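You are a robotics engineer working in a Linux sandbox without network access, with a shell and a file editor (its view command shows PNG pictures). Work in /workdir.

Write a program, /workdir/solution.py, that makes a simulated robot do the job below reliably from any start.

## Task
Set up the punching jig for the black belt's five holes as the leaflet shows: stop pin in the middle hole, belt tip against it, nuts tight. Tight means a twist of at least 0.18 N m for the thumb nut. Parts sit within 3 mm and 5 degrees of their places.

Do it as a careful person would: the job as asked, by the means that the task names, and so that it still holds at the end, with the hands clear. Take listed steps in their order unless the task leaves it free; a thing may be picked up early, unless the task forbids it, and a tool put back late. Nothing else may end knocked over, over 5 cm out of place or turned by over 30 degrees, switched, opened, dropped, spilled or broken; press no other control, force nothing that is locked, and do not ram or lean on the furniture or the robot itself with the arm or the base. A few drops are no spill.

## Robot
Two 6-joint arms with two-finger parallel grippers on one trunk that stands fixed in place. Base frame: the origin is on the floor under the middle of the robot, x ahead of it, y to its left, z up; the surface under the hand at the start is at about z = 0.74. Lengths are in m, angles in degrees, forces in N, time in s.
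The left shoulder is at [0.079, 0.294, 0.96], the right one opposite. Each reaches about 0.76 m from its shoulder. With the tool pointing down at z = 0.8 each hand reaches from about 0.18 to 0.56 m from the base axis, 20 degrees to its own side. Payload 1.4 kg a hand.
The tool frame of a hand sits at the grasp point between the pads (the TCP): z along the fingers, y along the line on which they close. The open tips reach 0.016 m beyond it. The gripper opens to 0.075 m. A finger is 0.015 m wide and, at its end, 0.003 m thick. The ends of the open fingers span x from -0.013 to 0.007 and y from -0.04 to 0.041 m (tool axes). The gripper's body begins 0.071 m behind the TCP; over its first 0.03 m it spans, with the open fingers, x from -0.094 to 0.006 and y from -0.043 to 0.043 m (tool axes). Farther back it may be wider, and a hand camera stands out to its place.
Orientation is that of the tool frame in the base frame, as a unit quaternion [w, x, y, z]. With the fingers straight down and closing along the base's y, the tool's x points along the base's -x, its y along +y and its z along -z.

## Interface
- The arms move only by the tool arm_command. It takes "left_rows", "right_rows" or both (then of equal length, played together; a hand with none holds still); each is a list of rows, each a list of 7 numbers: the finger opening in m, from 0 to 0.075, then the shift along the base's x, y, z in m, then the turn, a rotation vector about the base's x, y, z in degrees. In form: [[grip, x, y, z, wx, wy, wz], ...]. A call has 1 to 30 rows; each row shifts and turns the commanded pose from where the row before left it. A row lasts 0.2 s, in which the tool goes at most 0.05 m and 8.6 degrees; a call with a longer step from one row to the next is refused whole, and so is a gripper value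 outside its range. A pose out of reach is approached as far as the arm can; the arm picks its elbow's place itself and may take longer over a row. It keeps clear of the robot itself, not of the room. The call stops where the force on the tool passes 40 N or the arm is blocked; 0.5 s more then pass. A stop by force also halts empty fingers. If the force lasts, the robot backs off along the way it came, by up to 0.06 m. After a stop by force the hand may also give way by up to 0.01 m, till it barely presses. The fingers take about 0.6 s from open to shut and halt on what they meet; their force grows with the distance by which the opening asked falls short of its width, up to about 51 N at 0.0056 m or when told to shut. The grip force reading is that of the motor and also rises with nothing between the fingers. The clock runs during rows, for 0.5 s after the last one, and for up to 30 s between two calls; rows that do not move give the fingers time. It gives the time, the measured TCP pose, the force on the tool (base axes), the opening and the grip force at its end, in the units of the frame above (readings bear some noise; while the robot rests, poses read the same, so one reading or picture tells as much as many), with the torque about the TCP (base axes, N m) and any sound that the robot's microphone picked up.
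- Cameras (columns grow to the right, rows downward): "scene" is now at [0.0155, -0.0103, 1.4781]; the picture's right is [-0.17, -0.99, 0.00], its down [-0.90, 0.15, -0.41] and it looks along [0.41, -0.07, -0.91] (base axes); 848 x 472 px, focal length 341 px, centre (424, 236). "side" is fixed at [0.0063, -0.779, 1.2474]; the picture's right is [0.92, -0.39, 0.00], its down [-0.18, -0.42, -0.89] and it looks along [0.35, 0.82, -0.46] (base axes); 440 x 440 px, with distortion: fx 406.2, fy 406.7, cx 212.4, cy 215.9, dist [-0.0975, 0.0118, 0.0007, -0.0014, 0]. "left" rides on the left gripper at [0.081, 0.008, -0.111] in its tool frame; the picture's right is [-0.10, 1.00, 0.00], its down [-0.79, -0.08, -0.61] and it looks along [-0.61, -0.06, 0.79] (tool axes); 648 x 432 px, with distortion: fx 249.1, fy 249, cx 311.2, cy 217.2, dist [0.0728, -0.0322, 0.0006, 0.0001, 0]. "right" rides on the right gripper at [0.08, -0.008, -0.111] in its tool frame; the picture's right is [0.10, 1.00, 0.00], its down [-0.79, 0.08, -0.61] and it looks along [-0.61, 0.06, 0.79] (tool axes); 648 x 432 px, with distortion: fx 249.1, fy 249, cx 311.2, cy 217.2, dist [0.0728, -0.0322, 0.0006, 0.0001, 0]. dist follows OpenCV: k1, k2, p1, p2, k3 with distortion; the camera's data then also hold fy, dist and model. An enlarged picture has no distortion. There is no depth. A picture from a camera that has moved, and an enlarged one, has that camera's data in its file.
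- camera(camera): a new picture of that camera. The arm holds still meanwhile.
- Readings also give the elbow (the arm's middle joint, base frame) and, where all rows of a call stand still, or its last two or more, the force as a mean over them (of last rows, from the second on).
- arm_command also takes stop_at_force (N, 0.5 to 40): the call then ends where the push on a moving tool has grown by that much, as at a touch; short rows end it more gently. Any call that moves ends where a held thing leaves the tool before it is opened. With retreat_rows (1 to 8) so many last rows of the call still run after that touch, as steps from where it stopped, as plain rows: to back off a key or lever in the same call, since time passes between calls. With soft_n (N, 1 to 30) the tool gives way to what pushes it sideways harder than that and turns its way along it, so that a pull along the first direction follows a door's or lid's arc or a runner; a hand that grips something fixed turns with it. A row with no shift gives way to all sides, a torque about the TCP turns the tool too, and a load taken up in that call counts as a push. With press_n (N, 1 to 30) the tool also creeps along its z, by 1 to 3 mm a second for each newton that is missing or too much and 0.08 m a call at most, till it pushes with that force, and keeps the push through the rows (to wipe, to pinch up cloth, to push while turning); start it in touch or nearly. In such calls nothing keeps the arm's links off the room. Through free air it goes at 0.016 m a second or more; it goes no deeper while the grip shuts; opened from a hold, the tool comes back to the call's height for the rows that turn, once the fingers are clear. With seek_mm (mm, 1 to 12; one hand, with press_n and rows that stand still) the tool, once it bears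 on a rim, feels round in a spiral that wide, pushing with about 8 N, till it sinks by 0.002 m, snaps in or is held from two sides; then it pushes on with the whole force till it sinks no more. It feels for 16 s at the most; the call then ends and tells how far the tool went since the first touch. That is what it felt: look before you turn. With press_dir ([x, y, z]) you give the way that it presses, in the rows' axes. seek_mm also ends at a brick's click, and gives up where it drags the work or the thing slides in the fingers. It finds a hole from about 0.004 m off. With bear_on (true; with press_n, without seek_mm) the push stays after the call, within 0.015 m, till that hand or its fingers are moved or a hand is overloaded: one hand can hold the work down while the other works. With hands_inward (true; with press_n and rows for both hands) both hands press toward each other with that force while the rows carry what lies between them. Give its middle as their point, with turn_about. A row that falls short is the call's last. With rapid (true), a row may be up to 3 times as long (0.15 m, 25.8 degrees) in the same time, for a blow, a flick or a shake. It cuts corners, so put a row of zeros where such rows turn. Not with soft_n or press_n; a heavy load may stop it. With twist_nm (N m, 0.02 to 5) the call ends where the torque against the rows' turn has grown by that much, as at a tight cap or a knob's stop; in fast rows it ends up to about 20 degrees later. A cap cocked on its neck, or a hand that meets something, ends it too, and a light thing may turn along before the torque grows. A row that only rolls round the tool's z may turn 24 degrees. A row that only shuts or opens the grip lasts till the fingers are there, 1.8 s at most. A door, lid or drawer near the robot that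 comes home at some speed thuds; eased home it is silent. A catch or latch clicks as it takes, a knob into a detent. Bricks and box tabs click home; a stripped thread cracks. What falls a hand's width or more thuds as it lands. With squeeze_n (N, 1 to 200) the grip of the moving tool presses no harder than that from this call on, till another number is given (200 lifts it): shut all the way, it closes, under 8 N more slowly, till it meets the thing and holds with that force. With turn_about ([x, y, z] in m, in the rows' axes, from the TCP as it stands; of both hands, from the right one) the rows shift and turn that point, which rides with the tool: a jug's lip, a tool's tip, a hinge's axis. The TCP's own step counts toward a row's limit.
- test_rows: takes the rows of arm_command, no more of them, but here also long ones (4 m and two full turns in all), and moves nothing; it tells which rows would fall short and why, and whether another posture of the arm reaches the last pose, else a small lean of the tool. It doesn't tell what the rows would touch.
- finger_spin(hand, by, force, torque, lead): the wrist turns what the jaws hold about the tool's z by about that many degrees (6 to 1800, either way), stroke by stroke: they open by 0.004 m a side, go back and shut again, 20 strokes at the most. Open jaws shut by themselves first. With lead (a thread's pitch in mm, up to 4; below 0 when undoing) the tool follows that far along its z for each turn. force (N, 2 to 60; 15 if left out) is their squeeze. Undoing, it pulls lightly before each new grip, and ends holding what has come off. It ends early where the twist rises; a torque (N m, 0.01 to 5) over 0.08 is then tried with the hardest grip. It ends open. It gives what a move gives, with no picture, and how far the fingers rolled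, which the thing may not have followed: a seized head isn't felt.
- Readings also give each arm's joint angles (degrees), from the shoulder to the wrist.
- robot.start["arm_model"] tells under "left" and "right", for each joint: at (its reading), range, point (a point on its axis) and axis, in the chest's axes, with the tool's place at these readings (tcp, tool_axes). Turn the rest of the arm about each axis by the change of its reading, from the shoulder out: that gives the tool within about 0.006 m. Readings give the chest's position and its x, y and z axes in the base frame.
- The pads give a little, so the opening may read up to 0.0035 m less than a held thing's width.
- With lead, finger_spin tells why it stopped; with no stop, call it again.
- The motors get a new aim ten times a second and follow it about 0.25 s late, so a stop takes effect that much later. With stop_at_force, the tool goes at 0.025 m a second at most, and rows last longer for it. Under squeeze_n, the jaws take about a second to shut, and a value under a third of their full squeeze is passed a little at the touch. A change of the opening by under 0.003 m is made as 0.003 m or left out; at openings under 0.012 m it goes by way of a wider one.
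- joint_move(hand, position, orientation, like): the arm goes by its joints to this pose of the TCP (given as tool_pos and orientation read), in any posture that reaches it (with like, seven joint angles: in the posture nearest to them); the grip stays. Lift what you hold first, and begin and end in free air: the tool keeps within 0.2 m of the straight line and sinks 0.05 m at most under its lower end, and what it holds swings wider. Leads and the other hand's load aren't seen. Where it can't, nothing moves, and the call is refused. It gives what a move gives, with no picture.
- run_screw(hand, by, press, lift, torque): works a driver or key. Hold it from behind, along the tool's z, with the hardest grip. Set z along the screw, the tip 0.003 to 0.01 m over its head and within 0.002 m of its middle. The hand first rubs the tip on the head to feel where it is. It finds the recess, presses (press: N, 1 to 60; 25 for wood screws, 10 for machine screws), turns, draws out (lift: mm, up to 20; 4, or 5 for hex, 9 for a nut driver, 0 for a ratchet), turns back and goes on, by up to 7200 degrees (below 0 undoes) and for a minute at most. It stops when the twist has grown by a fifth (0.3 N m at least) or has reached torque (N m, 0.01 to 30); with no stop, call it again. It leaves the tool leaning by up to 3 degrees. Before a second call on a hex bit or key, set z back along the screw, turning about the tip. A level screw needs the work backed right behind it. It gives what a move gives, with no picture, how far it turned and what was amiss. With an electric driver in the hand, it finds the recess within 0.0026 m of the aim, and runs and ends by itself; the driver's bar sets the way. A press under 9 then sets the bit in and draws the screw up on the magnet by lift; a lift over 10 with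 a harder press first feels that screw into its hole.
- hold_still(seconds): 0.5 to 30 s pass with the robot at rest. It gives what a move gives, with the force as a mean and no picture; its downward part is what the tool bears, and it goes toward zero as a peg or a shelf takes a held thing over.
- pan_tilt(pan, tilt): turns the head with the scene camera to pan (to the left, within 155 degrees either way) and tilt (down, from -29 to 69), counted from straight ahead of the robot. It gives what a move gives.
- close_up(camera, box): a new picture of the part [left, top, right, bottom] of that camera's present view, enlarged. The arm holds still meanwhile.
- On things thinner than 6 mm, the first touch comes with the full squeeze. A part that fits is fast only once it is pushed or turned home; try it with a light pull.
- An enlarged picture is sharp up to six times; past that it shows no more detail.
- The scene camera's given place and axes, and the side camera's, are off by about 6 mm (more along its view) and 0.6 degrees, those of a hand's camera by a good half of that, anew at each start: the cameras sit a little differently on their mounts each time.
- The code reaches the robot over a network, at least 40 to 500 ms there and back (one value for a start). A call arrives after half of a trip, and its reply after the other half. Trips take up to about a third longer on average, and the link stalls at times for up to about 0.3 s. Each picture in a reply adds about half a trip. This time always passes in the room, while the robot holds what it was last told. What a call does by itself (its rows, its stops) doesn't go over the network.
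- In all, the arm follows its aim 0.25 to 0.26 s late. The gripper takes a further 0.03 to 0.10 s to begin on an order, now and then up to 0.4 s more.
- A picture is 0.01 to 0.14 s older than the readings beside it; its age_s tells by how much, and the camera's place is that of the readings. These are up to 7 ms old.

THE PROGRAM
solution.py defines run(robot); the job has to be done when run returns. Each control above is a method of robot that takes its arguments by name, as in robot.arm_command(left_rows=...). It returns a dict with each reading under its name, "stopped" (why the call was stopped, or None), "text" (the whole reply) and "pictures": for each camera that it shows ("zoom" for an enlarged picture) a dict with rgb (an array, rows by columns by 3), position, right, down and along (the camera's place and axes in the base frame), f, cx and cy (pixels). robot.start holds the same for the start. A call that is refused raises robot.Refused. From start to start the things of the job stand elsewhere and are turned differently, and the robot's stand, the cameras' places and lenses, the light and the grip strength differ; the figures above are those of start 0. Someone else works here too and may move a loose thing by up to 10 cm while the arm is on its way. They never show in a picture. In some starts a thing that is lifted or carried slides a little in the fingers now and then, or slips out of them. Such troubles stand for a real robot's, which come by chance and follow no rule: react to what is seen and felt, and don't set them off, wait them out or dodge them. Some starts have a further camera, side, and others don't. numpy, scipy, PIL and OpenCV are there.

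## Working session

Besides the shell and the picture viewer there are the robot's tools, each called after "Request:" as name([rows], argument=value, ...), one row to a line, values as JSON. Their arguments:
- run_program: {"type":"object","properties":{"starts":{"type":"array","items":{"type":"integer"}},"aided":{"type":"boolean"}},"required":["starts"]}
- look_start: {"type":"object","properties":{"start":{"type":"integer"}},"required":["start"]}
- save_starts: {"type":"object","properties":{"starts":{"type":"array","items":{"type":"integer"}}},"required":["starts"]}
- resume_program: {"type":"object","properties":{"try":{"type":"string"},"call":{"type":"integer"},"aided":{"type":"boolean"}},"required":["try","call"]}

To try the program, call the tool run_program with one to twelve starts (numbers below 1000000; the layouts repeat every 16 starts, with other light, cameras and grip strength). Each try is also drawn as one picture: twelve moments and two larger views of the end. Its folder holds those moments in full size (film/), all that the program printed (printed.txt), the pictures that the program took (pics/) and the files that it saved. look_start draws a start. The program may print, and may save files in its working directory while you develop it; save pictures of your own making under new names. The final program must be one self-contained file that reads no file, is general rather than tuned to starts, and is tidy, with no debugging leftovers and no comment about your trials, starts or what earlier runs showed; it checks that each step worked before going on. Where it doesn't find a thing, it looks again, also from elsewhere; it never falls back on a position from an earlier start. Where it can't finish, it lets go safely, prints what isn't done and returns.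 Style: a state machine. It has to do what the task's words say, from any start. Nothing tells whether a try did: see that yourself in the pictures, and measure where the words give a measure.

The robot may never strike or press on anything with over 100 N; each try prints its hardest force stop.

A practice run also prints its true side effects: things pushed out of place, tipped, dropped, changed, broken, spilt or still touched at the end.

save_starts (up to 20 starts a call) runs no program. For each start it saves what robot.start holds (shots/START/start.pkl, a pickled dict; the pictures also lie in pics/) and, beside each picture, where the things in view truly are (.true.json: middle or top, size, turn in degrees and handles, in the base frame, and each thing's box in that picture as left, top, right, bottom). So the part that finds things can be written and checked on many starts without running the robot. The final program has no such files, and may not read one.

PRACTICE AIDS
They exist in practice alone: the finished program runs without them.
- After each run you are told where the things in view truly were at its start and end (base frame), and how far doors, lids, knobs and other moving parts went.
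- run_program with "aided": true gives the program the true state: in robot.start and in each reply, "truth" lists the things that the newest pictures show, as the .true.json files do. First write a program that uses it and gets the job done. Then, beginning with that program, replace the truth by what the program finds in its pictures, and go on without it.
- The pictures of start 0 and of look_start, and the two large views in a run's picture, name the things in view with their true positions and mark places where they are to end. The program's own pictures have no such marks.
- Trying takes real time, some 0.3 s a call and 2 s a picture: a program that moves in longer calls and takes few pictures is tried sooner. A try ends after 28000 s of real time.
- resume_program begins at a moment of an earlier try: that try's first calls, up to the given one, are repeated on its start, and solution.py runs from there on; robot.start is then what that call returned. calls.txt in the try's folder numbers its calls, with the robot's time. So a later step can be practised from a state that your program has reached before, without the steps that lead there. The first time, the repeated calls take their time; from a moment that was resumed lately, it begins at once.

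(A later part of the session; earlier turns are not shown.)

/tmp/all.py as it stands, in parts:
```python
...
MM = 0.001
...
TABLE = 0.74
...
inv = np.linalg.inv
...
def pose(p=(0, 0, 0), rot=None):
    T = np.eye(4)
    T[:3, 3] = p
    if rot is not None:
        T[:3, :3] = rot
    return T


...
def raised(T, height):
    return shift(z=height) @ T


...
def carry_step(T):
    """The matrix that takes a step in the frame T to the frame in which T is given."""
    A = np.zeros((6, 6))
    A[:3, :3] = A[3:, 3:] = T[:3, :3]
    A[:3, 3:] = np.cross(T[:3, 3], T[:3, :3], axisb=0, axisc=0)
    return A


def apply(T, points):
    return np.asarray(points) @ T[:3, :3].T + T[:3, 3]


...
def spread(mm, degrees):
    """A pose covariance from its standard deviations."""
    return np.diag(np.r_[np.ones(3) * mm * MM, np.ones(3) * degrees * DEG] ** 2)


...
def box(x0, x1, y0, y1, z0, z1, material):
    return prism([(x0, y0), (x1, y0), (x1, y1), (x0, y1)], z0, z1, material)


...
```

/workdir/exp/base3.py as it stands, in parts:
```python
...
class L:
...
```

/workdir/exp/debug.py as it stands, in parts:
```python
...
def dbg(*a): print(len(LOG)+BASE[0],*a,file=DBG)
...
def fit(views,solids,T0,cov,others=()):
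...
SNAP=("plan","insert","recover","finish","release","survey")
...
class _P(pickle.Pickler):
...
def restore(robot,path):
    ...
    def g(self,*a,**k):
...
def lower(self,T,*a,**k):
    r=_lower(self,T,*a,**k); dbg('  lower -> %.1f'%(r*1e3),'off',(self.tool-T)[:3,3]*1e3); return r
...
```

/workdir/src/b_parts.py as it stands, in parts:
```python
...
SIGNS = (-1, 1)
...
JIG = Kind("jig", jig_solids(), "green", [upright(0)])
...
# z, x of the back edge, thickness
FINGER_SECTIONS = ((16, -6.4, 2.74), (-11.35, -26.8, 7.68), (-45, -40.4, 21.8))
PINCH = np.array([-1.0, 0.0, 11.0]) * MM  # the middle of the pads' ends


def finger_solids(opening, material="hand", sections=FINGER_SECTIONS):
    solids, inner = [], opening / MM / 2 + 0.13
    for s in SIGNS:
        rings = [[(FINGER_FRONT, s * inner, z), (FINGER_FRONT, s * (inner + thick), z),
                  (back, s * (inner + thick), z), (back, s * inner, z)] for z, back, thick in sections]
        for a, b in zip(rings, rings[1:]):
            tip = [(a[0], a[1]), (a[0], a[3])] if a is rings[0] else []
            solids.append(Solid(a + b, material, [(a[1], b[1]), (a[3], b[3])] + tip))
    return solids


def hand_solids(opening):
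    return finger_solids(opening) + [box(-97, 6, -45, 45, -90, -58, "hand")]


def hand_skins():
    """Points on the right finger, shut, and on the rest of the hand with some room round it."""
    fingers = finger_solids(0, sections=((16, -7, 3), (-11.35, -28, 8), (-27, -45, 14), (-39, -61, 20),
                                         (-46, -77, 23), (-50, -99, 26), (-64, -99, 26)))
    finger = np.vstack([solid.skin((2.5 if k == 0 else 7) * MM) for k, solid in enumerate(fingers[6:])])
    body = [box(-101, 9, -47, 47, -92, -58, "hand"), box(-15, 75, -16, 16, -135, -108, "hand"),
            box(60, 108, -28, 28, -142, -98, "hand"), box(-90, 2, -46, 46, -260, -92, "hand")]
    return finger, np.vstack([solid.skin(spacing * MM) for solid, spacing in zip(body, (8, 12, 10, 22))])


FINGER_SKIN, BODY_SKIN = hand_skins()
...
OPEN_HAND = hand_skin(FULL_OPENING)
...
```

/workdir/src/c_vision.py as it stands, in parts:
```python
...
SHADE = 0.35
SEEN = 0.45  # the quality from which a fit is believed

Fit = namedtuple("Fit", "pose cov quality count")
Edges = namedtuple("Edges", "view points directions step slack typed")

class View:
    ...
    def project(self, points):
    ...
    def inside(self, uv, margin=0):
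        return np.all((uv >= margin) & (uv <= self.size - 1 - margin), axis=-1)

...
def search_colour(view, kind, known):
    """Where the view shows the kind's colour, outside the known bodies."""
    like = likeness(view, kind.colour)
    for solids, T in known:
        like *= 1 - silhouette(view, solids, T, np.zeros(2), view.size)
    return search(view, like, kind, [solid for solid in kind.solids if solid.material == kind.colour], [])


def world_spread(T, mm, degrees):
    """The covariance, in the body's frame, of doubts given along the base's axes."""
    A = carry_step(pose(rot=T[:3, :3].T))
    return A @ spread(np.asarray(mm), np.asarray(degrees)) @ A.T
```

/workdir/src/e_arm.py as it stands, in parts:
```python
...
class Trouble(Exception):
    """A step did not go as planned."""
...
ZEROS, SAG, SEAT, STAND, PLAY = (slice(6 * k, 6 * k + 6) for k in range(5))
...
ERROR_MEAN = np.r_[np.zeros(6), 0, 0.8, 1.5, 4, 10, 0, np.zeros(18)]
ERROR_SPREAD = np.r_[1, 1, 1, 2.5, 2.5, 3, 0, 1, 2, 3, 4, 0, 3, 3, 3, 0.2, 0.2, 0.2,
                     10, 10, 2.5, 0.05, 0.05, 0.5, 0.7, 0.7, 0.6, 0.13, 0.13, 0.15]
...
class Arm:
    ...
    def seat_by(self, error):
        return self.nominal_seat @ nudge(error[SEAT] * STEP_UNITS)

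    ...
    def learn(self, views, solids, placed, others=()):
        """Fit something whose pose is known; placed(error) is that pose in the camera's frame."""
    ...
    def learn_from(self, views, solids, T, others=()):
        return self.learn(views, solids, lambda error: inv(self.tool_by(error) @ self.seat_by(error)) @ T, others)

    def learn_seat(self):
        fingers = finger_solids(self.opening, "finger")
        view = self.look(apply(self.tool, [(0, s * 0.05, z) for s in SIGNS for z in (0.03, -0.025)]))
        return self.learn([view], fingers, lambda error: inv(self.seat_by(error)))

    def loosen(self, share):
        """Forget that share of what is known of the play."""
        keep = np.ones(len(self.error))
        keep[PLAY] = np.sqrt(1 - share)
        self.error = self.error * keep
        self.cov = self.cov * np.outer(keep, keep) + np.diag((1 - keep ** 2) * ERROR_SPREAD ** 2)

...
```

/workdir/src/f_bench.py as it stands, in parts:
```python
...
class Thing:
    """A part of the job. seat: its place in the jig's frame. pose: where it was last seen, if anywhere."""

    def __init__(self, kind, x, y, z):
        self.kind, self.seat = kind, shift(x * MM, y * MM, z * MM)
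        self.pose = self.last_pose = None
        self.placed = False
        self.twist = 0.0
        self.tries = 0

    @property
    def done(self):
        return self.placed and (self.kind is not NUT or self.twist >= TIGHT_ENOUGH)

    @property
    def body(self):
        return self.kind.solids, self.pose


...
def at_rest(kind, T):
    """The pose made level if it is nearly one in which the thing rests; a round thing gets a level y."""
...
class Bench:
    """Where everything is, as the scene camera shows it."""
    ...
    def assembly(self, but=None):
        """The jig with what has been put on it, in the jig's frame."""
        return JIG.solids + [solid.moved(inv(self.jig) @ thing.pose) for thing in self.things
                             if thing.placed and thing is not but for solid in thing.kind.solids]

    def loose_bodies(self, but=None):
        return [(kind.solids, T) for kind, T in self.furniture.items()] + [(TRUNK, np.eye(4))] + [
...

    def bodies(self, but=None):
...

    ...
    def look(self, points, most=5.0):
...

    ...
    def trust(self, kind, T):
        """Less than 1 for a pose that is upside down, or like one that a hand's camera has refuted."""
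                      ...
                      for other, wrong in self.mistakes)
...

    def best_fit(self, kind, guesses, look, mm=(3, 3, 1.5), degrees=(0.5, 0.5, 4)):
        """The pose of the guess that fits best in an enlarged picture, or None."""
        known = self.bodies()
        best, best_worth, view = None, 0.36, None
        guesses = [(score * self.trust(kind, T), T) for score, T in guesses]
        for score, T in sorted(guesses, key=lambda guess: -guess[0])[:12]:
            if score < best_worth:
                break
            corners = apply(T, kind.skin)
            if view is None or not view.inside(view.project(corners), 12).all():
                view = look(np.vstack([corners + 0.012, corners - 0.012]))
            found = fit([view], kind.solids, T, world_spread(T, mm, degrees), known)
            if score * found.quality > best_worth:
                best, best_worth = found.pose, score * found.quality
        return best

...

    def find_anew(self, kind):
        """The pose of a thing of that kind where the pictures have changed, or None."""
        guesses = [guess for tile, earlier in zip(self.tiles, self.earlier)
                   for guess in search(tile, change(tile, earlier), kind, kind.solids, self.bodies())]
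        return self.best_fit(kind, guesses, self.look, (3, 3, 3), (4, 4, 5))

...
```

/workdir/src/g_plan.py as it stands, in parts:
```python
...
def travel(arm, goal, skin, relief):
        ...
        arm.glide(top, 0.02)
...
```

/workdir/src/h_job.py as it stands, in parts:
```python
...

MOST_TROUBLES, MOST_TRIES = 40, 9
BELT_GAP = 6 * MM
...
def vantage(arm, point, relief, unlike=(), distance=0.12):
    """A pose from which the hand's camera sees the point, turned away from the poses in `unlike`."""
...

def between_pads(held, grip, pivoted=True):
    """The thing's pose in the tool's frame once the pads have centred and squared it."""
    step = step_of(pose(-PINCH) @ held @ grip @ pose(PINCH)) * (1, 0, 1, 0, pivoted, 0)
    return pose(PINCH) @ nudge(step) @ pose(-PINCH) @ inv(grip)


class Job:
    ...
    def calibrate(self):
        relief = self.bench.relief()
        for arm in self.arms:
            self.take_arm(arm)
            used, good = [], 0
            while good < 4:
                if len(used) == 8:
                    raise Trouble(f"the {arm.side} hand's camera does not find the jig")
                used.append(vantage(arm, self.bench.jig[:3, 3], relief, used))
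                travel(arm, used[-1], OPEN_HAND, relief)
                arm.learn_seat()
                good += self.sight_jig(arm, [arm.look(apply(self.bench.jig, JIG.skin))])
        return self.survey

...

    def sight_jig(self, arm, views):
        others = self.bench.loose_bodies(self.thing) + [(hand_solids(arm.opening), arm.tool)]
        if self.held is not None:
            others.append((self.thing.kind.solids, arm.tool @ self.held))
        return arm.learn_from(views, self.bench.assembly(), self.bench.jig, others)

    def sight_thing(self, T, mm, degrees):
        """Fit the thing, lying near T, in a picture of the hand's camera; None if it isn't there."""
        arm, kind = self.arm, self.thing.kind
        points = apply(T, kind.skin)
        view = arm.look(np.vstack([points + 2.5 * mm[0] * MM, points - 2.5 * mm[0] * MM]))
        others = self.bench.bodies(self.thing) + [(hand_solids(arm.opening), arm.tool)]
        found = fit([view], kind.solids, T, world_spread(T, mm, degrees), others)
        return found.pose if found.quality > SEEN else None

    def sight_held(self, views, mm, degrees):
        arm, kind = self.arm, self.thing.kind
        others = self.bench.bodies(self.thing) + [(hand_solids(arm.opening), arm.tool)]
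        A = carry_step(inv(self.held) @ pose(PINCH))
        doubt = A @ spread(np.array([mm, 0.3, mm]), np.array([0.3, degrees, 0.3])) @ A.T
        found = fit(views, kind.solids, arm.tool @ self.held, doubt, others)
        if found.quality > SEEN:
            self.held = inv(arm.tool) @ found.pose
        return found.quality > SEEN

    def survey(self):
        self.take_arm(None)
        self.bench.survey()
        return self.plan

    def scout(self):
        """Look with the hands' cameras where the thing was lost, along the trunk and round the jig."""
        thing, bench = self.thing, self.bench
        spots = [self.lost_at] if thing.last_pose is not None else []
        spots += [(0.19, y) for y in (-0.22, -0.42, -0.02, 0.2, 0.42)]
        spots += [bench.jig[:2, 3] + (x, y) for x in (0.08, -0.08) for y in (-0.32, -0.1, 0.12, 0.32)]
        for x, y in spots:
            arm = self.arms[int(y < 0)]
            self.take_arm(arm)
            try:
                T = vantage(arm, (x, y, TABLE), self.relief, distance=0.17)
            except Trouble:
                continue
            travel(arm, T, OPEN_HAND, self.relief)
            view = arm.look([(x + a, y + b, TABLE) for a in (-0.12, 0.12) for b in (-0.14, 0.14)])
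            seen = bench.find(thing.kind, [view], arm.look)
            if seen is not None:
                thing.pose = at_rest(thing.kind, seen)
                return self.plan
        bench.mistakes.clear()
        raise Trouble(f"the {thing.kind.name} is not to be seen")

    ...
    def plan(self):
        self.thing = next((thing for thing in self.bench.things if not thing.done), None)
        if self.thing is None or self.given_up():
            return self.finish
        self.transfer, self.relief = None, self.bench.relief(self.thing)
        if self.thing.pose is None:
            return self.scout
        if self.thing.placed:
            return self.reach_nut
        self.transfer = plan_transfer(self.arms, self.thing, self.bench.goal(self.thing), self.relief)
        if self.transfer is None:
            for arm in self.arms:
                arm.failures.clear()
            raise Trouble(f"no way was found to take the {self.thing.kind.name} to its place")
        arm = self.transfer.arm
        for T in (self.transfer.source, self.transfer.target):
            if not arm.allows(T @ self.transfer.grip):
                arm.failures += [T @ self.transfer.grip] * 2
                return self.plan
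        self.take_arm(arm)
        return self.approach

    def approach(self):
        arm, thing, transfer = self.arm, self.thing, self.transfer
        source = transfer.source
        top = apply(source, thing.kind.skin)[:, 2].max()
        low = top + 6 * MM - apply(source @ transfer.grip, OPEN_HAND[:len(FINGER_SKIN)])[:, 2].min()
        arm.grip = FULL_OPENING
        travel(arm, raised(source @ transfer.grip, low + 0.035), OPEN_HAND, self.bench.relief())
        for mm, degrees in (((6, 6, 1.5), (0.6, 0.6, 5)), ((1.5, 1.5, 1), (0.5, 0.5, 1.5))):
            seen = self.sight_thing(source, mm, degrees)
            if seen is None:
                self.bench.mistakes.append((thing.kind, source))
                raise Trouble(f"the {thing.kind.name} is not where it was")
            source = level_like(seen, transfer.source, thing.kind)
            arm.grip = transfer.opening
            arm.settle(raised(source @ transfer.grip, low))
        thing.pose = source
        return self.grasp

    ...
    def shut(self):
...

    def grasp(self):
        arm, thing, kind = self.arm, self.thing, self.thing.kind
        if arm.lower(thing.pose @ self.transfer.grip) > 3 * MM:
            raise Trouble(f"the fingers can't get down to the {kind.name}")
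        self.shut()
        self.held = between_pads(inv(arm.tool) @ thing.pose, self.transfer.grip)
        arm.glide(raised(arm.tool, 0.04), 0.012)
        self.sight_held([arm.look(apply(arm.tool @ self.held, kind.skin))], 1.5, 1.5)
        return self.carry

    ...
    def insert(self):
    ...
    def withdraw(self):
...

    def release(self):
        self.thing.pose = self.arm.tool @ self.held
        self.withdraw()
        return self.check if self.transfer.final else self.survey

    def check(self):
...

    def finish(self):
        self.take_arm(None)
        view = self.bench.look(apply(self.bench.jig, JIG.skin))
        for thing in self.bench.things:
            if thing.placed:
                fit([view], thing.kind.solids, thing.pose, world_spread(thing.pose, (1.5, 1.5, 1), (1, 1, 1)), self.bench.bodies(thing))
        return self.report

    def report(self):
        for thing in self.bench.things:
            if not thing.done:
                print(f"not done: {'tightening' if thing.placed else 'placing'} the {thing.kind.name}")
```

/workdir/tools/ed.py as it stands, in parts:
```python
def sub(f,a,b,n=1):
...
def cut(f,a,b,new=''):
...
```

```bash
cd /workdir && cat exp/debug.py tools/build.sh tools/ed.py tools/sum.py tools/snap.py; cat /tmp/plan.py; cat tools/dev.py
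```

```text
DBG=open('debug.txt','w',buffering=1)
def dbg(*a): print(len(LOG)+BASE[0],*a,file=DBG)
U6=np.r_[[MM]*3,[DEG]*3]
_fit=fit; NF=[0]; os.makedirs('fits',exist_ok=True)
def _name(solids):
    for k in (JIG,RACK,HOLDER,PAD,PIN,BELT,GUIDE,NUT,PUNCH,BAR):
        if solids[0] is k.solids[0]: return k.name.split()[-1]
    return solids[0].material
def fit(views,solids,T0,cov,others=()):
    f=_fit(views,solids,T0,cov,others); NF[0]+=1; n=_name(solids)
    d=np.r_[f.pose[:3,3]-T0[:3,3],rotation_vector(f.pose[:3,:3]@T0[:3,:3].T)]/U6
    scene=views[0].size[0]>700
    if not scene or f.quality<0.7 or len(views)>1 or views[0].f[0]>1000: dbg('  fit',NF[0],'S' if scene else 'H',n,'q%.2f'%f.quality,f.count,d)
    if not scene or views[0].f[0]>1000:
        ims=[]
        for v in views:
            im=v.rgb.copy(); e=visible_edges(v,solids,f.pose,others)
            if len(e.points):
                uv,nn=edge_normals(e,f.pose); off,m=edge_offsets(e,f.pose,3)
                for p,o,k in zip(uv,off,m):
                    q=(p+0.5).astype(int); im[max(q[1]-1,0):q[1]+1,max(q[0]-1,0):q[0]+1]=(0,255,0) if k>0.2 and abs(o)<1.5 else (255,255,0) if k>0.2 else (255,0,0)
            ims.append(im)
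        Image.fromarray(np.hstack(ims)).save('fits/%03d_%s.jpg'%(NF[0],n),quality=88)
        FITS.append(dict(n=NF[0],call=len(LOG),name=n,cams=[(v.call,v.camera.copy()) for v in views],T0=T0,cov=cov,fit=tuple(f),others=[(_name(s),len(s),T) for s,T in others]))
    return f
FITS=[]
_vi=View.__init__
def _init(self,*a,**k): _vi(self,*a,**k); self.call=len(LOG)
View.__init__=_init
SNAP=("plan","insert","recover","finish","release","survey")
KINDS={k.name:k for k in (JIG,RACK,HOLDER,PAD,PIN,BELT,GUIDE,NUT,PUNCH,BAR)}
class _P(pickle.Pickler):
    def persistent_id(s,o):
        if isinstance(o,Kind): return ('k',o.name)
        if isinstance(o,Link): return ('link',)
        if isinstance(o,Relief): return ('none',)
        if isinstance(o,View): return ('v',cv2.imencode('.png',o.rgb)[1].tobytes() if o.size[0]>700 else None,tuple(o.size),tuple(o.f),tuple(o.centre),tuple(o.dist),o.camera.tolist())
        if isinstance(o,Transfer): return ('t',o.arm.side,*[np.asarray(v).tolist() for v in o[1:]])
        if isinstance(o,type) and o.__name__ in ('Job','Arm','Bench','Thing'): return ('c',o.__name__)
BASE=[0]
def snapshot(job,name):
    os.makedirs('snap',exist_ok=True)
    with open('snap/%04d_%s.pkl'%(len(LOG)+BASE[0],name),'wb') as f: _P(f).dump(job.__dict__)
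def restore(robot,path):
    link=Link(robot); BASE[0]=int(os.path.basename(path)[:4])
    class U(pickle.Unpickler):
        def persistent_load(s,p):
            if p[0]=='k': return KINDS[p[1]]
            if p[0]=='link': return link
            if p[0]=='c': return globals()[p[1]]
            if p[0]=='t': return p
            if p[0]=='v':
                rgb=cv2.imdecode(np.frombuffer(p[1],np.uint8),1) if p[1] else np.zeros((*p[2][::-1],3),np.uint8)
                return View(dict(rgb=rgb,f=p[3][0],fy=p[3][1],cx=p[4][0]+.5,cy=p[4][1]+.5,dist=p[5]),np.array(p[6]))
    job=Job.__new__(Job); job.__dict__=U(open(path,'rb')).load()
    if job.transfer:
        t=job.transfer; job.transfer=Transfer(job.arms[t[1]=='right'],*[np.array(v) if isinstance(v,list) else v for v in t[2:]])
        job.relief=job.bench.relief(job.thing)
    if 'left_tool_pos' not in link.readings: link.call('hold_still',seconds=0.5)
    return job
def _wrap(name):
    f=getattr(Job,name)
    def g(self,*a,**k):
        dbg('==',name,self.thing and self.thing.kind.name,'t=%.0f'%self.link.readings['clock'])
        if name in SNAP: snapshot(self,name)
        try: r=f(self,*a,**k)
        except Trouble as e: dbg('   TROUBLE',e); raise
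        except Exception as e: import traceback; dbg('   TROUBLE CRASH',traceback.format_exc()); raise
        if name=='plan' and self.transfer and self.thing and not self.thing.placed:
            p=self.transfer; dbg('   plan',p.arm.side,'tilt %.0f'%np.degrees(np.arctan2(-p.grip[2,0],-p.grip[2,2])),'pinch',apply(p.grip,PINCH)*1000,'open',p.opening,'final',p.final,joints_for(p.arm.side,p.source@p.grip).round(),joints_for(p.arm.side,p.target@p.grip).round())
        if name in('stroke','grasp'): dbg('   grip',self.arm.opening,self.arm.read('gripper_force'),self.link.readings['stopped'],'Tz',self.arm.read('torque')[2])
        if name=='reach_nut': dbg('   ring',self.arm.side,len(self.ring),joints_for(self.arm.side,self.ring[0]).round(),joints_for(self.arm.side,self.ring[-1]).round(),'tilt %.0f'%np.degrees(np.arccos(-self.ring[0][2,2])))
        if name=='tighten': dbg('   twist',self.thing.twist,'height',self.thing.pose[2,3]-self.bench.goal(self.thing)[2,3])
        if name=='check': dbg('   sits',step_of(inv(self.bench.goal(self.thing))@self.thing.pose)/U6)
        if name=='calibrate':
            for a in self.arms: dbg('   cal',a.side,a.error)
        return r
    g.__name__=name; setattr(Job,name,g)
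for _n in 'prepare calibrate survey plan approach grasp carry align insert release check screw slide recover finish seek_hidden tighten regrip reach_nut stroke inspect give_up scout set_down wrench'.split():
    if hasattr(Job,_n): _wrap(_n)
_settle=Arm.settle
def settle(self,T,*a,**k):
    n=len(LOG); _settle(self,T,*a,**k); dbg('  settle',len(LOG)-n,'calls, left',np.r_[T[:3,3]-self.tool[:3,3],rotation_vector(T[:3,:3]@self.tool[:3,:3].T)]/U6)
Arm.settle=settle
_step=Arm.step
def step(self,T):
    A=self.tool; r=_step(self,T); dbg('    step',(T-A)[:3,3]*1e3,'short',r*1e3,'F',self.read('ft_force'),'T',self.read('torque')); return r
Arm.step=step
_lower=Arm.lower
def lower(self,T,*a,**k):
    r=_lower(self,T,*a,**k); dbg('  lower -> %.1f'%(r*1e3),'off',(self.tool-T)[:3,3]*1e3); return r
Arm.lower=lower
def finish_debug():
    save(); pickle.dump(FITS,open('fits.pkl','wb'))
cd /workdir; cat src/*.py exp/base3.py exp/debug.py exp/$1.py > solution.py; python -m py_compile solution.py
def sub(f,a,b,n=1):
    f='/workdir/'+f; s=open(f).read(); assert s.count(a)>=1,(f,a); assert n==0 or s.count(a)==1,('ambiguous',f,a); open(f,'w').write(s.replace(a,b))
def cut(f,a,b,new=''):
    f='/workdir/'+f; s=open(f).read(); i=s.index(a); j=s.index(b,i) if b else len(s); open(f,'w').write(s[:i]+new+s[j:])
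import sys,glob,re
for f in sorted(glob.glob(f'/workdir/runs/{sys.argv[1]}_*/debug.txt')):
    L=open(f).read().split('\n'); print(f.split('/')[-2],L[-2].split()[0],'calls',[l for l in L if ' t=' in l][-1].split()[-1])
    last=''
    for l in L:
        if '==' in l and 'recover' not in l: last=l.split('==')[1].split(' t=')[0]
        if 'TROUBLE' in l: print('    ',l.split()[0],last,':',l.split('TROUBLE')[1][:100])
        m=re.search(r'H (\w+) q(0\.\d+)',l)
        if m and float(m[2])<0.55 and 'scout' not in last and len(sys.argv)>2: print('       low',last,l[:40])
import sys; sys.path.insert(0,'/workdir/tools')
from dev import *
g=load_src()
np.set_printoptions(precision=3,suppress=True,linewidth=170)
def offline(run,snap):
    """Job restored from a snapshot, with the readings of that moment."""
    import os
    L=load_log(run); f=glob.glob(f'/workdir/runs/{run}/snap/{snap}*')[0]; n=int(os.path.basename(f)[:4])
    src=open('/workdir/exp/debug.py').read(); src=src[src.index('KINDS='):src.index('def _wrap')]
    g.update(pickle=pickle,os=os,LOG=[]); exec(src,g)
    class R:
        start=L[n-1]['state']
        class Refused(Exception): pass
    return g['restore'](R,f),L
def relief_pic(relief,out,x=(0.1,0.8),y=(-0.6,0.6),top=0.3,pts=()):
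    i0,i1=[int((v+0.1)*1000) for v in x]; j0,j1=[int((v+0.9)*1000) for v in y]
    h=np.clip((relief.height-0.74)/top,0,1)**0.5; im=cv2.applyColorMap((h*255).astype(np.uint8),cv2.COLORMAP_JET)[...,::-1].copy()
    for p in pts:
        i,j=relief.cells(p); im[i,j]=255
    Image.fromarray(im[i0:i1,j0:j1][::-1,::-1]).save(out)
import sys,time; sys.path.insert(0,'/workdir/tools')
from dev import *
g=load_src(); globals().update(g)
np.set_printoptions(precision=3,suppress=True,linewidth=170)
NAMES={'punching pad':PAD,'stop pin':PIN,'pointed belt blank':BELT,'punch guide':GUIDE,'striking bar':BAR,'thumb nut':NUT,'drive punch':PUNCH}
def truth(s):
    seen={}
    for f in glob.glob(f'/workdir/shots/{s%16}/pics/*.true.json'):
        for x in json.load(open(f))['things']: seen[(x['name'],tuple(x['centre']))]=x
    return list(seen.values())
def setup(s):
    class R: start=pickle.load(open(f'/workdir/shots/{s}/start.pkl','rb'))
    link=Link(R); arms=[Arm(link,h) for h in('left','right')]; b=Bench(link); tr=truth(s)
    pu=sorted([x['centre'] for x in tr if x['name']=='drive punch'],key=lambda c:-c[1]); c=pu[2]
    b.jig=shift(c[0]-0.075,c[1]+0.284,TABLE)@turn('z',-90); b.furniture={RACK:shift(c[0],c[1],TABLE)@turn('z',-90),HOLDER:shift(c[0]-0.09,c[1]+0.049,TABLE)@turn('z',-90)}
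    tr.sort(key=lambda x:-x['centre'][1])
    for t in b.things:
        x=next((x for x in tr if NAMES.get(x['name']) is t.kind),None)
        if x is None: print('missing',t.kind.name); continue
        tr.remove(x); t.pose=pose(x['centre'])@turn('z',x['yaw'])
        if x['tilt']: t.pose=t.pose@turn('z',90)@turn('y',90)
    b.clutter=np.full((250,450),TABLE,np.float32); i=int((b.jig[0,3]+0.175+0.1)/0.004); j=int((b.jig[1,3]+0.9)/0.004); b.clutter[i:,j-48:j+48]=1.04
    return arms,b
if __name__=='__main__':
  for s in map(int,sys.argv[1:]):
    arms,b=setup(s); out=[]; t0=time.time()
    for t in b.things:
        try:
          for k in range(3):
            if t.pose is None: break
            p=plan_transfer(arms,t,b.goal(t),b.relief(t)); tilt=np.degrees(np.arctan2(-p.grip[2,0],-p.grip[2,2]))
            out.append('%s:%s%+.0f/m%.0f,%.0f%s'%(t.kind.name[-5:],p.arm.side[0],tilt,p.arm.margin(p.source@p.grip),p.arm.margin(p.target@p.grip),'' if p.final else '*RELAY'))
            t.pose=p.target
            if p.final: break
        except Trouble as e: out.append('FAIL '+t.kind.name)
        t.pose=b.goal(t); t.placed=True
    print(s,'%.0fs'%(time.time()-t0),*out,flush=True)
import sys,json,glob,pickle,os
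from PIL import Image
def load_src(*names):
    g={}
    for f in sorted(glob.glob('/workdir/src/*.py')):
        if not names or os.path.basename(f)[0] in names: exec(compile(open(f).read(),f,'exec'),g)
    return g
import numpy as np, cv2
def pic(f):
    f=f if f.endswith('.png') else glob.glob(f+'*.png')[0]
    p=json.load(open(f[:-4]+'.json')); p['rgb']=np.array(Image.open(f).convert('RGB')); return p
def overlay(g,view,items,others=(),sc=1,text=''):
    im=cv2.resize(view.rgb,None,fx=sc,fy=sc,interpolation=cv2.INTER_CUBIC)
    for solids,T in items:
        e=g['visible_edges'](view,solids,T,others)
        if len(e.points)==0: continue
        uv,n=g['edge_normals'](e,T); off,m=g['edge_offsets'](e,T,3)
        for p,o,k in zip(uv,off,m):
            c=(0,255,0) if k>0.2 and abs(o)<1.5 else (255,255,0) if k>0.2 else (255,0,0)
            q=((p+0.5)*sc).astype(int); im[max(q[1]-1,0):q[1]+1,max(q[0]-1,0):q[0]+1]=c
    cv2.putText(im,text,(4,14),0,0.45,(255,0,255),1)
    return im
def sheet(ims,out,cols=3,sc=1):
    ims=[cv2.resize(i,None,fx=sc,fy=sc,interpolation=cv2.INTER_AREA) for i in ims]
    w=max(i.shape[1] for i in ims);h=max(i.shape[0] for i in ims);rows=(len(ims)+cols-1)//cols
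    M=np.zeros((rows*h,cols*w,3),np.uint8)
    for k,i in enumerate(ims): M[k//cols*h:k//cols*h+i.shape[0],k%cols*w:k%cols*w+i.shape[1]]=i
    Image.fromarray(M).save(out)
def load_log(run):
    L=pickle.load(open(f'/workdir/runs/{run}/log.pkl','rb'))
    for l in L:
        for p in l['out'].get('pictures',{}).values(): p['rgb']=cv2.imdecode(p['rgb'],1)
    return L
def bundle(g,make,D,items,free,iters=4):
    """items: list of [views,T,cov,others]; refines dims D (mm) jointly with the poses."""
    G=type('G',(),g)
    for it in range(iters):
        S=make(D); Sk=[make({**D,k:D[k]+0.05}) for k in free]
        H=np.eye(len(free))*0.3; b=np.zeros(len(free)); rr=[]
        for item in items:
            views,T,cov,others=item[:4]
            r=g['fit'](views,S,T,cov,others); item[1]=T=r.pose
            A=[];B=[];O=[];W=[]
            for v in views:
                eye=g['apply'](np.linalg.inv(T),v.eye)
                e=g['visible_edges'](v,S,T,others)
                if len(e.points)<8: continue
                off,m=g['edge_offsets'](e,T,4 if it<2 else 3); Jp=g['edge_jacobian'](e,T); uv,n=g['edge_normals'](e,T)
                # which solid/edge does each point belong to: nearest dense sample
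                from scipy.spatial import cKDTree
                def dense(SS,ref):
                    out=[]
                    for s,s0 in zip(SS,ref):
                        if hasattr(s,'rims'):
                            rims=s.rims[1:] if s.flat else s.rims
                            P=[s.rim(z,rad,90)[0] for z,rad in rims]
                            if not s.flat: P+=[P[0]+(P[1]-P[0])*t for t in np.linspace(0.03,0.97,16)]
                            out+=P
                        else:
                            out+=[a+(c-a)*np.linspace(0.002,0.998,120)[:,None] for a,c in s.lines]
                    return np.vstack(out)
                P0=dense(S,S); idx=cKDTree(P0).query(e.points)[1]
                Jd=np.stack([((v.project(g['apply'](T,e.points+(dense(s,S)[idx]-P0[idx])))-uv)*n).sum(1)/0.05 for s in Sk],1)
                A.append(Jp);B.append(Jd);O.append(off);W.append(m/(1+(off/2)**2)**2)
            if not A: continue
            A,B,O,W=np.vstack(A),np.vstack(B),np.hstack(O),np.hstack(W)
            Hp=A.T@(A*W[:,None])+np.linalg.inv(cov+1e-12*np.eye(6))*(item[4] if len(item)>4 else 1); C=B.T@(A*W[:,None])
            H+=B.T@(B*W[:,None])-C@np.linalg.solve(Hp,C.T); b+=B.T@(W*O)-C@np.linalg.solve(Hp,A.T@(W*O))
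            rr.append((r.quality,np.sqrt(np.average(O**2,weights=W))))
        d=np.linalg.solve(H,b)
        for k,x in zip(free,d): D[k]+=x
        print(it,np.mean(rr,0).round(3),np.min(rr,0).round(2),{k:round(float(D[k]),2) for k in free})
    return D
def fit_items(g,run,name,pick=None):
    L=load_log(run); F=pickle.load(open(f'/workdir/runs/{run}/fits.pkl','rb')); out=[]
    for f in F:
        if f['name']!=name or (pick and not pick(f)): continue
        views=[g['View'](list(L[c-1]['out']['pictures'].values())[0],cam) for c,cam in f['cams']]
        st=L[f['call']-1]['state']; others=[]
        for n,k,T in f['others']:
            if n=='hand' and k>2:
                side=min(('left','right'),key=lambda s:np.linalg.norm(np.array(st[s+'_tool_pos'])-T[:3,3])); others.append((g['hand_solids'](st[side+'_grip_width']),T))
            elif n=='jig' and name!='jig': others.append((g['JIG'].solids,T))
        out.append([views,f['fit'][0],f['cov'],others,1,f['n']])
    return out
```

```bash
cd /workdir && cat > /tmp/e1.py <<'EOF'
import sys; sys.path.insert(0,'/workdir/tools')
from ed import *
# 1 acceptance of a guess
cut('src/f_bench.py','    def best_fit(self','    def find_anew','''    def best_fit(self, kind, guesses, look, mm=(3, 3, 1.5), degrees=(0.5, 0.5, 4), hand=()):
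        """The pose of the guess that fits best in an enlarged picture, or None."""
        known = self.bodies() + list(hand)
        best, best_worth, view = None, FOUND, None
        guesses = [(self.trust(kind, T) * (1 + score) / 2, T) for score, T in guesses]
        for promise, T in sorted(guesses, key=lambda guess: -guess[0])[:12]:
            if promise < (best_worth if best is None else (1 + best_worth) / 2):
                break
            corners = apply(T, kind.skin)
            if view is None or not view.inside(view.project(corners), 12).all():
                view = look(np.vstack([corners + 0.012, corners - 0.012]))
            found = fit([view], kind.solids, T, world_spread(T, mm, degrees), known)
            if promise * found.quality > best_worth:
                best, best_worth = found.pose, promise * found.quality
        return best

    def find(self, kind, views, look, hand=(), **doubts):
        """The pose of a thing of that kind that isn't known yet, by its colour, or None."""
        guesses = [guess for view in views for guess in search_colour(view, kind, self.bodies() + list(hand))]
        return self.best_fit(kind, guesses, look, hand=hand, **doubts)

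''')
sub('src/c_vision.py','''SEEN = 0.45  # the quality from which a fit is believed
''','''SEEN = 0.45  # the quality from which a fit is believed
CONFIRMED = 0.3  # the same where the thing has just been seen there
FOUND = 0.4  # the least quality, weighed by how well the outline matched, of a thing that was searched for
''')
# 3 occluders
sub('src/b_parts.py','''FINGER_SECTIONS = ((16, -6.4, 2.74), (-11.35, -26.8, 7.68), (-45, -40.4, 21.8))
''','''FINGER_BLADE = ((16, -6.4, 2.74), (-11.35, -26.8, 7.68), (-45, -40.4, 21.8))
FINGER_BULK = ((16, -7, 3), (-11.35, -28, 8), (-27, -45, 14), (-39, -61, 20), (-46, -77, 23), (-50, -99, 26),
               (-64, -99, 26))
''')
sub('src/b_parts.py','def finger_solids(opening, material="hand", sections=FINGER_SECTIONS):','def finger_solids(opening, material="hand", sections=FINGER_BULK):')
cut('src/b_parts.py','    fingers = finger_solids(0, sections','    finger = np.vstack','')
sub('src/b_parts.py','for k, solid in enumerate(fingers[6:])])','for k, solid in enumerate(finger_solids(0)[6:])])')
sub('src/b_parts.py','''    return finger_solids(opening) + [box(-97, 6, -45, 45, -90, -58, "hand")]''','''    return finger_solids(opening) + [box(-97, 6, -45, 45, -90, -58, "hand")]''')
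# 4 seat
sub('src/e_arm.py','0, 1, 2, 3, 4, 0, 3, 3, 3, 0.2','0, 1, 2, 3, 4, 0, 3, 3, 5.5, 0.2')
cut('src/e_arm.py','    def learn_seat','    def loosen','''    def learn_seat(self):
        """The fingers in the picture tell how the camera sits; the first look at them is a coarse one."""
        most = 1.5 if self.cov[SEAT, SEAT].trace() > 10 else 6
        view = self.look(apply(self.tool, [(0, s * 0.05, z) for s in SIGNS for z in (0.03, -0.025)]), most)
        fingers = finger_solids(self.opening, "finger", FINGER_BLADE)
        return self.learn([view], fingers, lambda error: inv(self.seat_by(error)))

''')
sub('src/e_arm.py','''    @property
    def camera(self):''','''    @property
    def body(self):
        return hand_solids(self.opening), self.tool

    @property
    def camera(self):''')
cut('src/h_job.py','            used, good = [], 0','        return self.survey','''            used, seats, jigs = [], 0, 0
            while len(used) < 8 and (jigs < 4 or seats < 2):
                used.append(vantage(arm, self.bench.jig[:3, 3], relief, used))
                travel(arm, used[-1], OPEN_HAND, relief)
                seats += arm.learn_seat()
                jigs += self.sight_jig(arm, [arm.look(apply(self.bench.jig, JIG.skin))])
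            if jigs < 4:
                raise Trouble(f"the {arm.side} hand's camera does not find the jig")
''')
cut('src/h_job.py','    def sight_jig','    def survey','''    def sight_jig(self, arm, views):
        if self.held is None:
            others = self.bench.loose_bodies()
        else:
            others = self.bench.loose_bodies(self.thing) + [(self.thing.kind.solids, arm.tool @ self.held)]
        return arm.learn_from(views, self.bench.assembly(), self.bench.jig, others + [arm.body])

    def sight_thing(self, T, mm, degrees, least=SEEN):
        """Fit the thing, lying near T, in a picture of the hand's camera; None if it isn't there."""
        arm, kind = self.arm, self.thing.kind
        points = apply(T, kind.skin)
        view = arm.look(np.vstack([points + 2.5 * mm[0] * MM, points - 2.5 * mm[0] * MM]))
        found = fit([view], kind.solids, T, world_spread(T, mm, degrees), self.bench.bodies(self.thing) + [arm.body])
        return found.pose if found.quality > least else None

    def sight_held(self, views, mm, degrees):
        arm, kind = self.arm, self.thing.kind
        A = carry_step(inv(self.held) @ pose(PINCH))
        doubt = A @ spread(np.array([mm, 0.3, mm]), np.array([0.3, degrees, 0.3])) @ A.T
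        found = fit(views, kind.solids, arm.tool @ self.held, doubt, self.bench.bodies(self.thing) + [arm.body])
        if found.quality > SEEN:
            self.held = inv(arm.tool) @ found.pose

''')
sub('src/h_job.py','''            view = arm.look([(x + a, y + b, TABLE) for a in (-0.12, 0.12) for b in (-0.14, 0.14)])
            seen = bench.find(thing.kind, [view], arm.look)
''','''            view = arm.look([(x + a, y + b, TABLE) for a in (-0.2, 0.2) for b in (-0.25, 0.25)])
            seen = bench.find(thing.kind, [view], arm.look, [arm.body])
''')
# 6 second look
sub('src/h_job.py','''        for mm, degrees in (((6, 6, 1.5), (0.6, 0.6, 5)), ((1.5, 1.5, 1), (0.5, 0.5, 1.5))):
            seen = self.sight_thing(source, mm, degrees)
''','''        for mm, degrees, least in (((6, 6, 1.5), (0.6, 0.6, 5), SEEN), ((1.5, 1.5, 1), (0.5, 0.5, 1.5), CONFIRMED)):
            seen = self.sight_thing(source, mm, degrees, least)
''')
# 5 grasp
sub('src/h_job.py','''        if arm.lower(thing.pose @ self.transfer.grip) > 3 * MM:
            raise Trouble(f"the fingers can't get down to the {kind.name}")
        self.shut()
        self.held = between_pads(inv(arm.tool) @ thing.pose, self.transfer.grip)
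''','''        T = thing.pose @ self.transfer.grip
        short = max(arm.lower(T), 0)
        if short > np.clip(0.6 * depth_of(kind, thing.pose, T), 3 * MM, 6 * MM):
            raise Trouble(f"the fingers can't get down to the {kind.name}")
        self.shut()
        self.held = between_pads(inv(arm.tool) @ raised(thing.pose, short), self.transfer.grip)
''')
sub('src/h_job.py','''        top = apply(source, thing.kind.skin)[:, 2].max()
        low = top + 6 * MM - apply(source @ transfer.grip, OPEN_HAND[:len(FINGER_SKIN)])[:, 2].min()
''','''        low = depth_of(thing.kind, source, source @ transfer.grip) + 6 * MM
''')
sub('src/h_job.py','''def between_pads(''','''def depth_of(kind, T, tool):
    """How far the fingers reach down past the top of a thing at T."""
    return apply(T, kind.skin)[:, 2].max() - apply(tool, FINGER_SKIN)[:, 2].min()


def between_pads(''')
# 2 relays
sub('src/h_job.py','''        self.thing.pose = self.arm.tool @ self.held
        self.withdraw()
        return self.check if self.transfer.final else self.survey
''','''        thing = self.thing
        thing.pose = self.arm.tool @ self.held
        self.withdraw()
        if self.transfer.final:
            return self.check
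        thing.pose, thing.tries = at_rest(thing.kind, self.transfer.target), thing.tries + 1
        return self.survey
''')
sub('src/h_job.py','MOST_TROUBLES, MOST_TRIES = 40, 9','MOST_TROUBLES, MOST_TRIES = 40, 12')
cut('src/h_job.py','    def finish(self)','    def report','')
sub('src/h_job.py','            return self.finish','            return self.report')
sub('exp/debug.py','def finish_debug','''_bf=Bench.best_fit
def best_fit(self,kind,guesses,*a,**k):
    r=_bf(self,kind,guesses,*a,**k); dbg('  guesses',kind.name,['%.2f@%.3f,%.3f'%(s,T[0,3],T[1,3]) for s,T in sorted(guesses,key=lambda g:-g[0])[:5]],'->',None if r is None else r[:3,3]); return r
Bench.best_fit=best_fit
def finish_debug''')
EOF
python /tmp/e1.py && cat exp/full.py exp/base3.py && grep -n "release\|last_pose" src/h_job.py && ls runs/018_start6/snap | head -40; grep -n "" runs/018_start6/calls.txt | sed -n 232,250p
```

```text
def run(robot):
    try: Job(L(robot)).run()
    finally: finish_debug()
import pickle,time,os
from PIL import Image
np.set_printoptions(precision=2,suppress=True,linewidth=170)
LOG=[]
class L:
    def __init__(s,r): s.r=r; s.start=r.start; s.Refused=r.Refused; s.last=r.start; s.n=0
    def __getattr__(s,n):
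        f=getattr(s.r,n)
        def g(**k):
            o=f(**k); s.n+=1
            if 'left_tool_pos' in o: s.last=o
            LOG.append(dict(n=s.n,name=n,args=k,out=o,state={a:b for a,b in s.last.items() if a!='pictures'}))
            return o
        return g
def save():
    out=[]
    for l in LOG:
        l=dict(l); l['out']=dict(l['out']); l['out']['pictures']={c:dict(p,rgb=cv2.imencode('.png',p['rgb'])[1]) for c,p in l['out'].get('pictures',{}).items()}; out.append(l)
    pickle.dump(out,open('log.pkl','wb'))
137:        spots = [self.lost_at] if thing.last_pose is not None else []
255:        return self.slide if kind is BELT and final else self.release
268:        return self.release
276:    def release(self):
391:            thing.pose, thing.last_pose = None, thing.pose
0054_survey.pkl
0060_plan.pkl
0086_insert.pkl
0097_release.pkl
0102_survey.pkl
0109_plan.pkl
0142_insert.pkl
0153_release.pkl
0158_survey.pkl
0164_plan.pkl
0196_insert.pkl
0216_release.pkl
0221_survey.pkl
0226_plan.pkl
0231_recover.pkl
0234_survey.pkl
0245_plan.pkl
0303_recover.pkl
0306_survey.pkl
0318_plan.pkl
0373_recover.pkl
0376_survey.pkl
0388_plan.pkl
0444_recover.pkl
0447_survey.pkl
0459_plan.pkl
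0518_recover.pkl
0521_survey.pkl
0533_plan.pkl
0589_recover.pkl
0592_survey.pkl
0605_plan.pkl
0659_recover.pkl
0662_survey.pkl
0675_plan.pkl
0733_recover.pkl
0736_survey.pkl
0748_plan.pkl
0804_recover.pkl
0807_survey.pkl
232:232 409.3 s arm_command
233:233 411.2 s arm_command
234:234 412.9 s arm_command
235:235 415.6 s arm_command
236:236 420.3 s arm_command
237:237 420.7 s camera
238:238 421.3 s close_up
239:239 421.9 s close_up
240:240 422.6 s close_up
241:241 423.4 s close_up
242:242 424.8 s close_up
243:243 426.6 s close_up
244:244 427.4 s close_up
245:245 428.2 s close_up
246:246 433.3 s arm_command
247:247 435.2 s arm_command
248:248 435.6 s close_up
249:249 438.6 s arm_command
250:250 442.7 s arm_command
```

```bash
cd /workdir && cat > tools/res.sh <<'EOF'
# res.sh RUN SNAP STATE : debug build that resumes from a snapshot
cd /workdir; f=$(ls runs/$1/snap/$2*); cat > exp/res.py <<EOT
def run(robot):
    try:
        j=restore(L(robot),'/workdir/$f'); j.run(j.$3)
    finally: finish_debug()
EOT
sh tools/build.sh res; echo $f
EOF
sh tools/res.sh 018_start6 0234 survey
```

```text
runs/018_start6/snap/0234_survey.pkl
```

Request:
resume_program(try="018_start6", call=234)

```text
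start 6: the program ran to its end; ended at 470 s after 63 calls; force stops 0; side effects: none; picture: runs/019_start6/film.png
truly, at the start (base frame, m): punching pad middle [0.529, 0.256, 0.745], turned 159.0 degrees; stop pin middle [0.539, -0.197, 0.754], turned 135.0 degrees; pointed belt blank middle [0.252, -0.105, 0.77], turned 91.0 degrees; punch guide middle [0.297, 0.203, 0.754], turned 122.0 degrees; drive punch middle [0.47, -0.283, 0.782], turned -90.0 degrees; drive punch middle [0.47, -0.319, 0.782], turned -90.0 degrees; drive punch middle [0.47, -0.355, 0.782], turned -90.0 degrees; drive punch middle [0.47, -0.391, 0.782], turned -90.0 degrees; drive punch middle [0.47, -0.427, 0.782], turned -90.0 degrees; striking bar middle [0.455, 0.143, 0.749], turned 135.0 degrees; thumb nut middle [0.27, -0.314, 0.747], turned 129.0 degrees; thumb nut middle [0.362, -0.445, 0.747], turned -104.0 degrees; brass buckle prong middle [0.282, -0.604, 0.751], turned to -0.0 degrees (shut 0.0, open 75.0); leather washer middle [0.36, 0.383, 0.745], turned -90.0 degrees; brass buckle middle [0.287, -0.648, 0.744], turned -84.0 degrees; leather washer middle [0.285, 0.383, 0.745], turned -90.0 degrees
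truly, at the end (base frame, m): punching pad middle [0.395, -0.07, 0.755], turned 90.0 degrees; stop pin middle [0.395, 0.044, 0.765], turned -13.0 degrees; pointed belt blank middle [0.395, -0.09, 0.79], turned -90.0 degrees; punch guide middle [0.212, 0.242, 0.754], turned 122.0 degrees; drive punch middle [0.47, -0.283, 0.782], turned -90.0 degrees; drive punch middle [0.47, -0.319, 0.782], turned -90.0 degrees; drive punch middle [0.47, -0.355, 0.782], turned -90.0 degrees; drive punch middle [0.47, -0.391, 0.782], turned -90.0 degrees; drive punch middle [0.47, -0.427, 0.782], turned -90.0 degrees; striking bar middle [0.455, 0.143, 0.749], turned 135.0 degrees; thumb nut middle [0.27, -0.314, 0.747], turned 129.0 degrees; thumb nut middle [0.362, -0.445, 0.747], turned -104.0 degrees; leather washer middle [0.285, 0.575, 0.745], turned -90.0 degrees; brass buckle prong middle [0.282, -0.604, 0.751], turned to -0.0 degrees (shut 0.0, open 75.0); leather washer middle [0.285, 0.511, 0.745], turned -90.0 degrees; brass buckle middle [0.287, -0.648, 0.744], turned -84.0 degrees
truly, parts that move: brass buckle prong turns from 0 (shut) to 75 (open) degrees: -0 at the start, -0 to -0 on the way, -0 at the end
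plan: no way was found to take the guide to its place
plan: no way was found to take the guide to its place
plan: no way was found to take the guide to its place
plan: no way was found to take the guide to its place
plan: no way was found to take the guide to its place
plan: no way was found to take the guide to its place
plan: no way was found to take the guide to its place
plan: no way was found to take the guide to its place
plan: no way was found to take the guide to its place
plan: no way was found to take the guide to its place
plan: no way was found to take the guide to its place
not done: placing the guide
not done: placing the thumb nut
not done: placing the thumb nut
not done: placing the punch
not done: placing the punch
not done: placing the punch
not done: placing the punch
not done: placing the punch
not done: placing the striking bar
```

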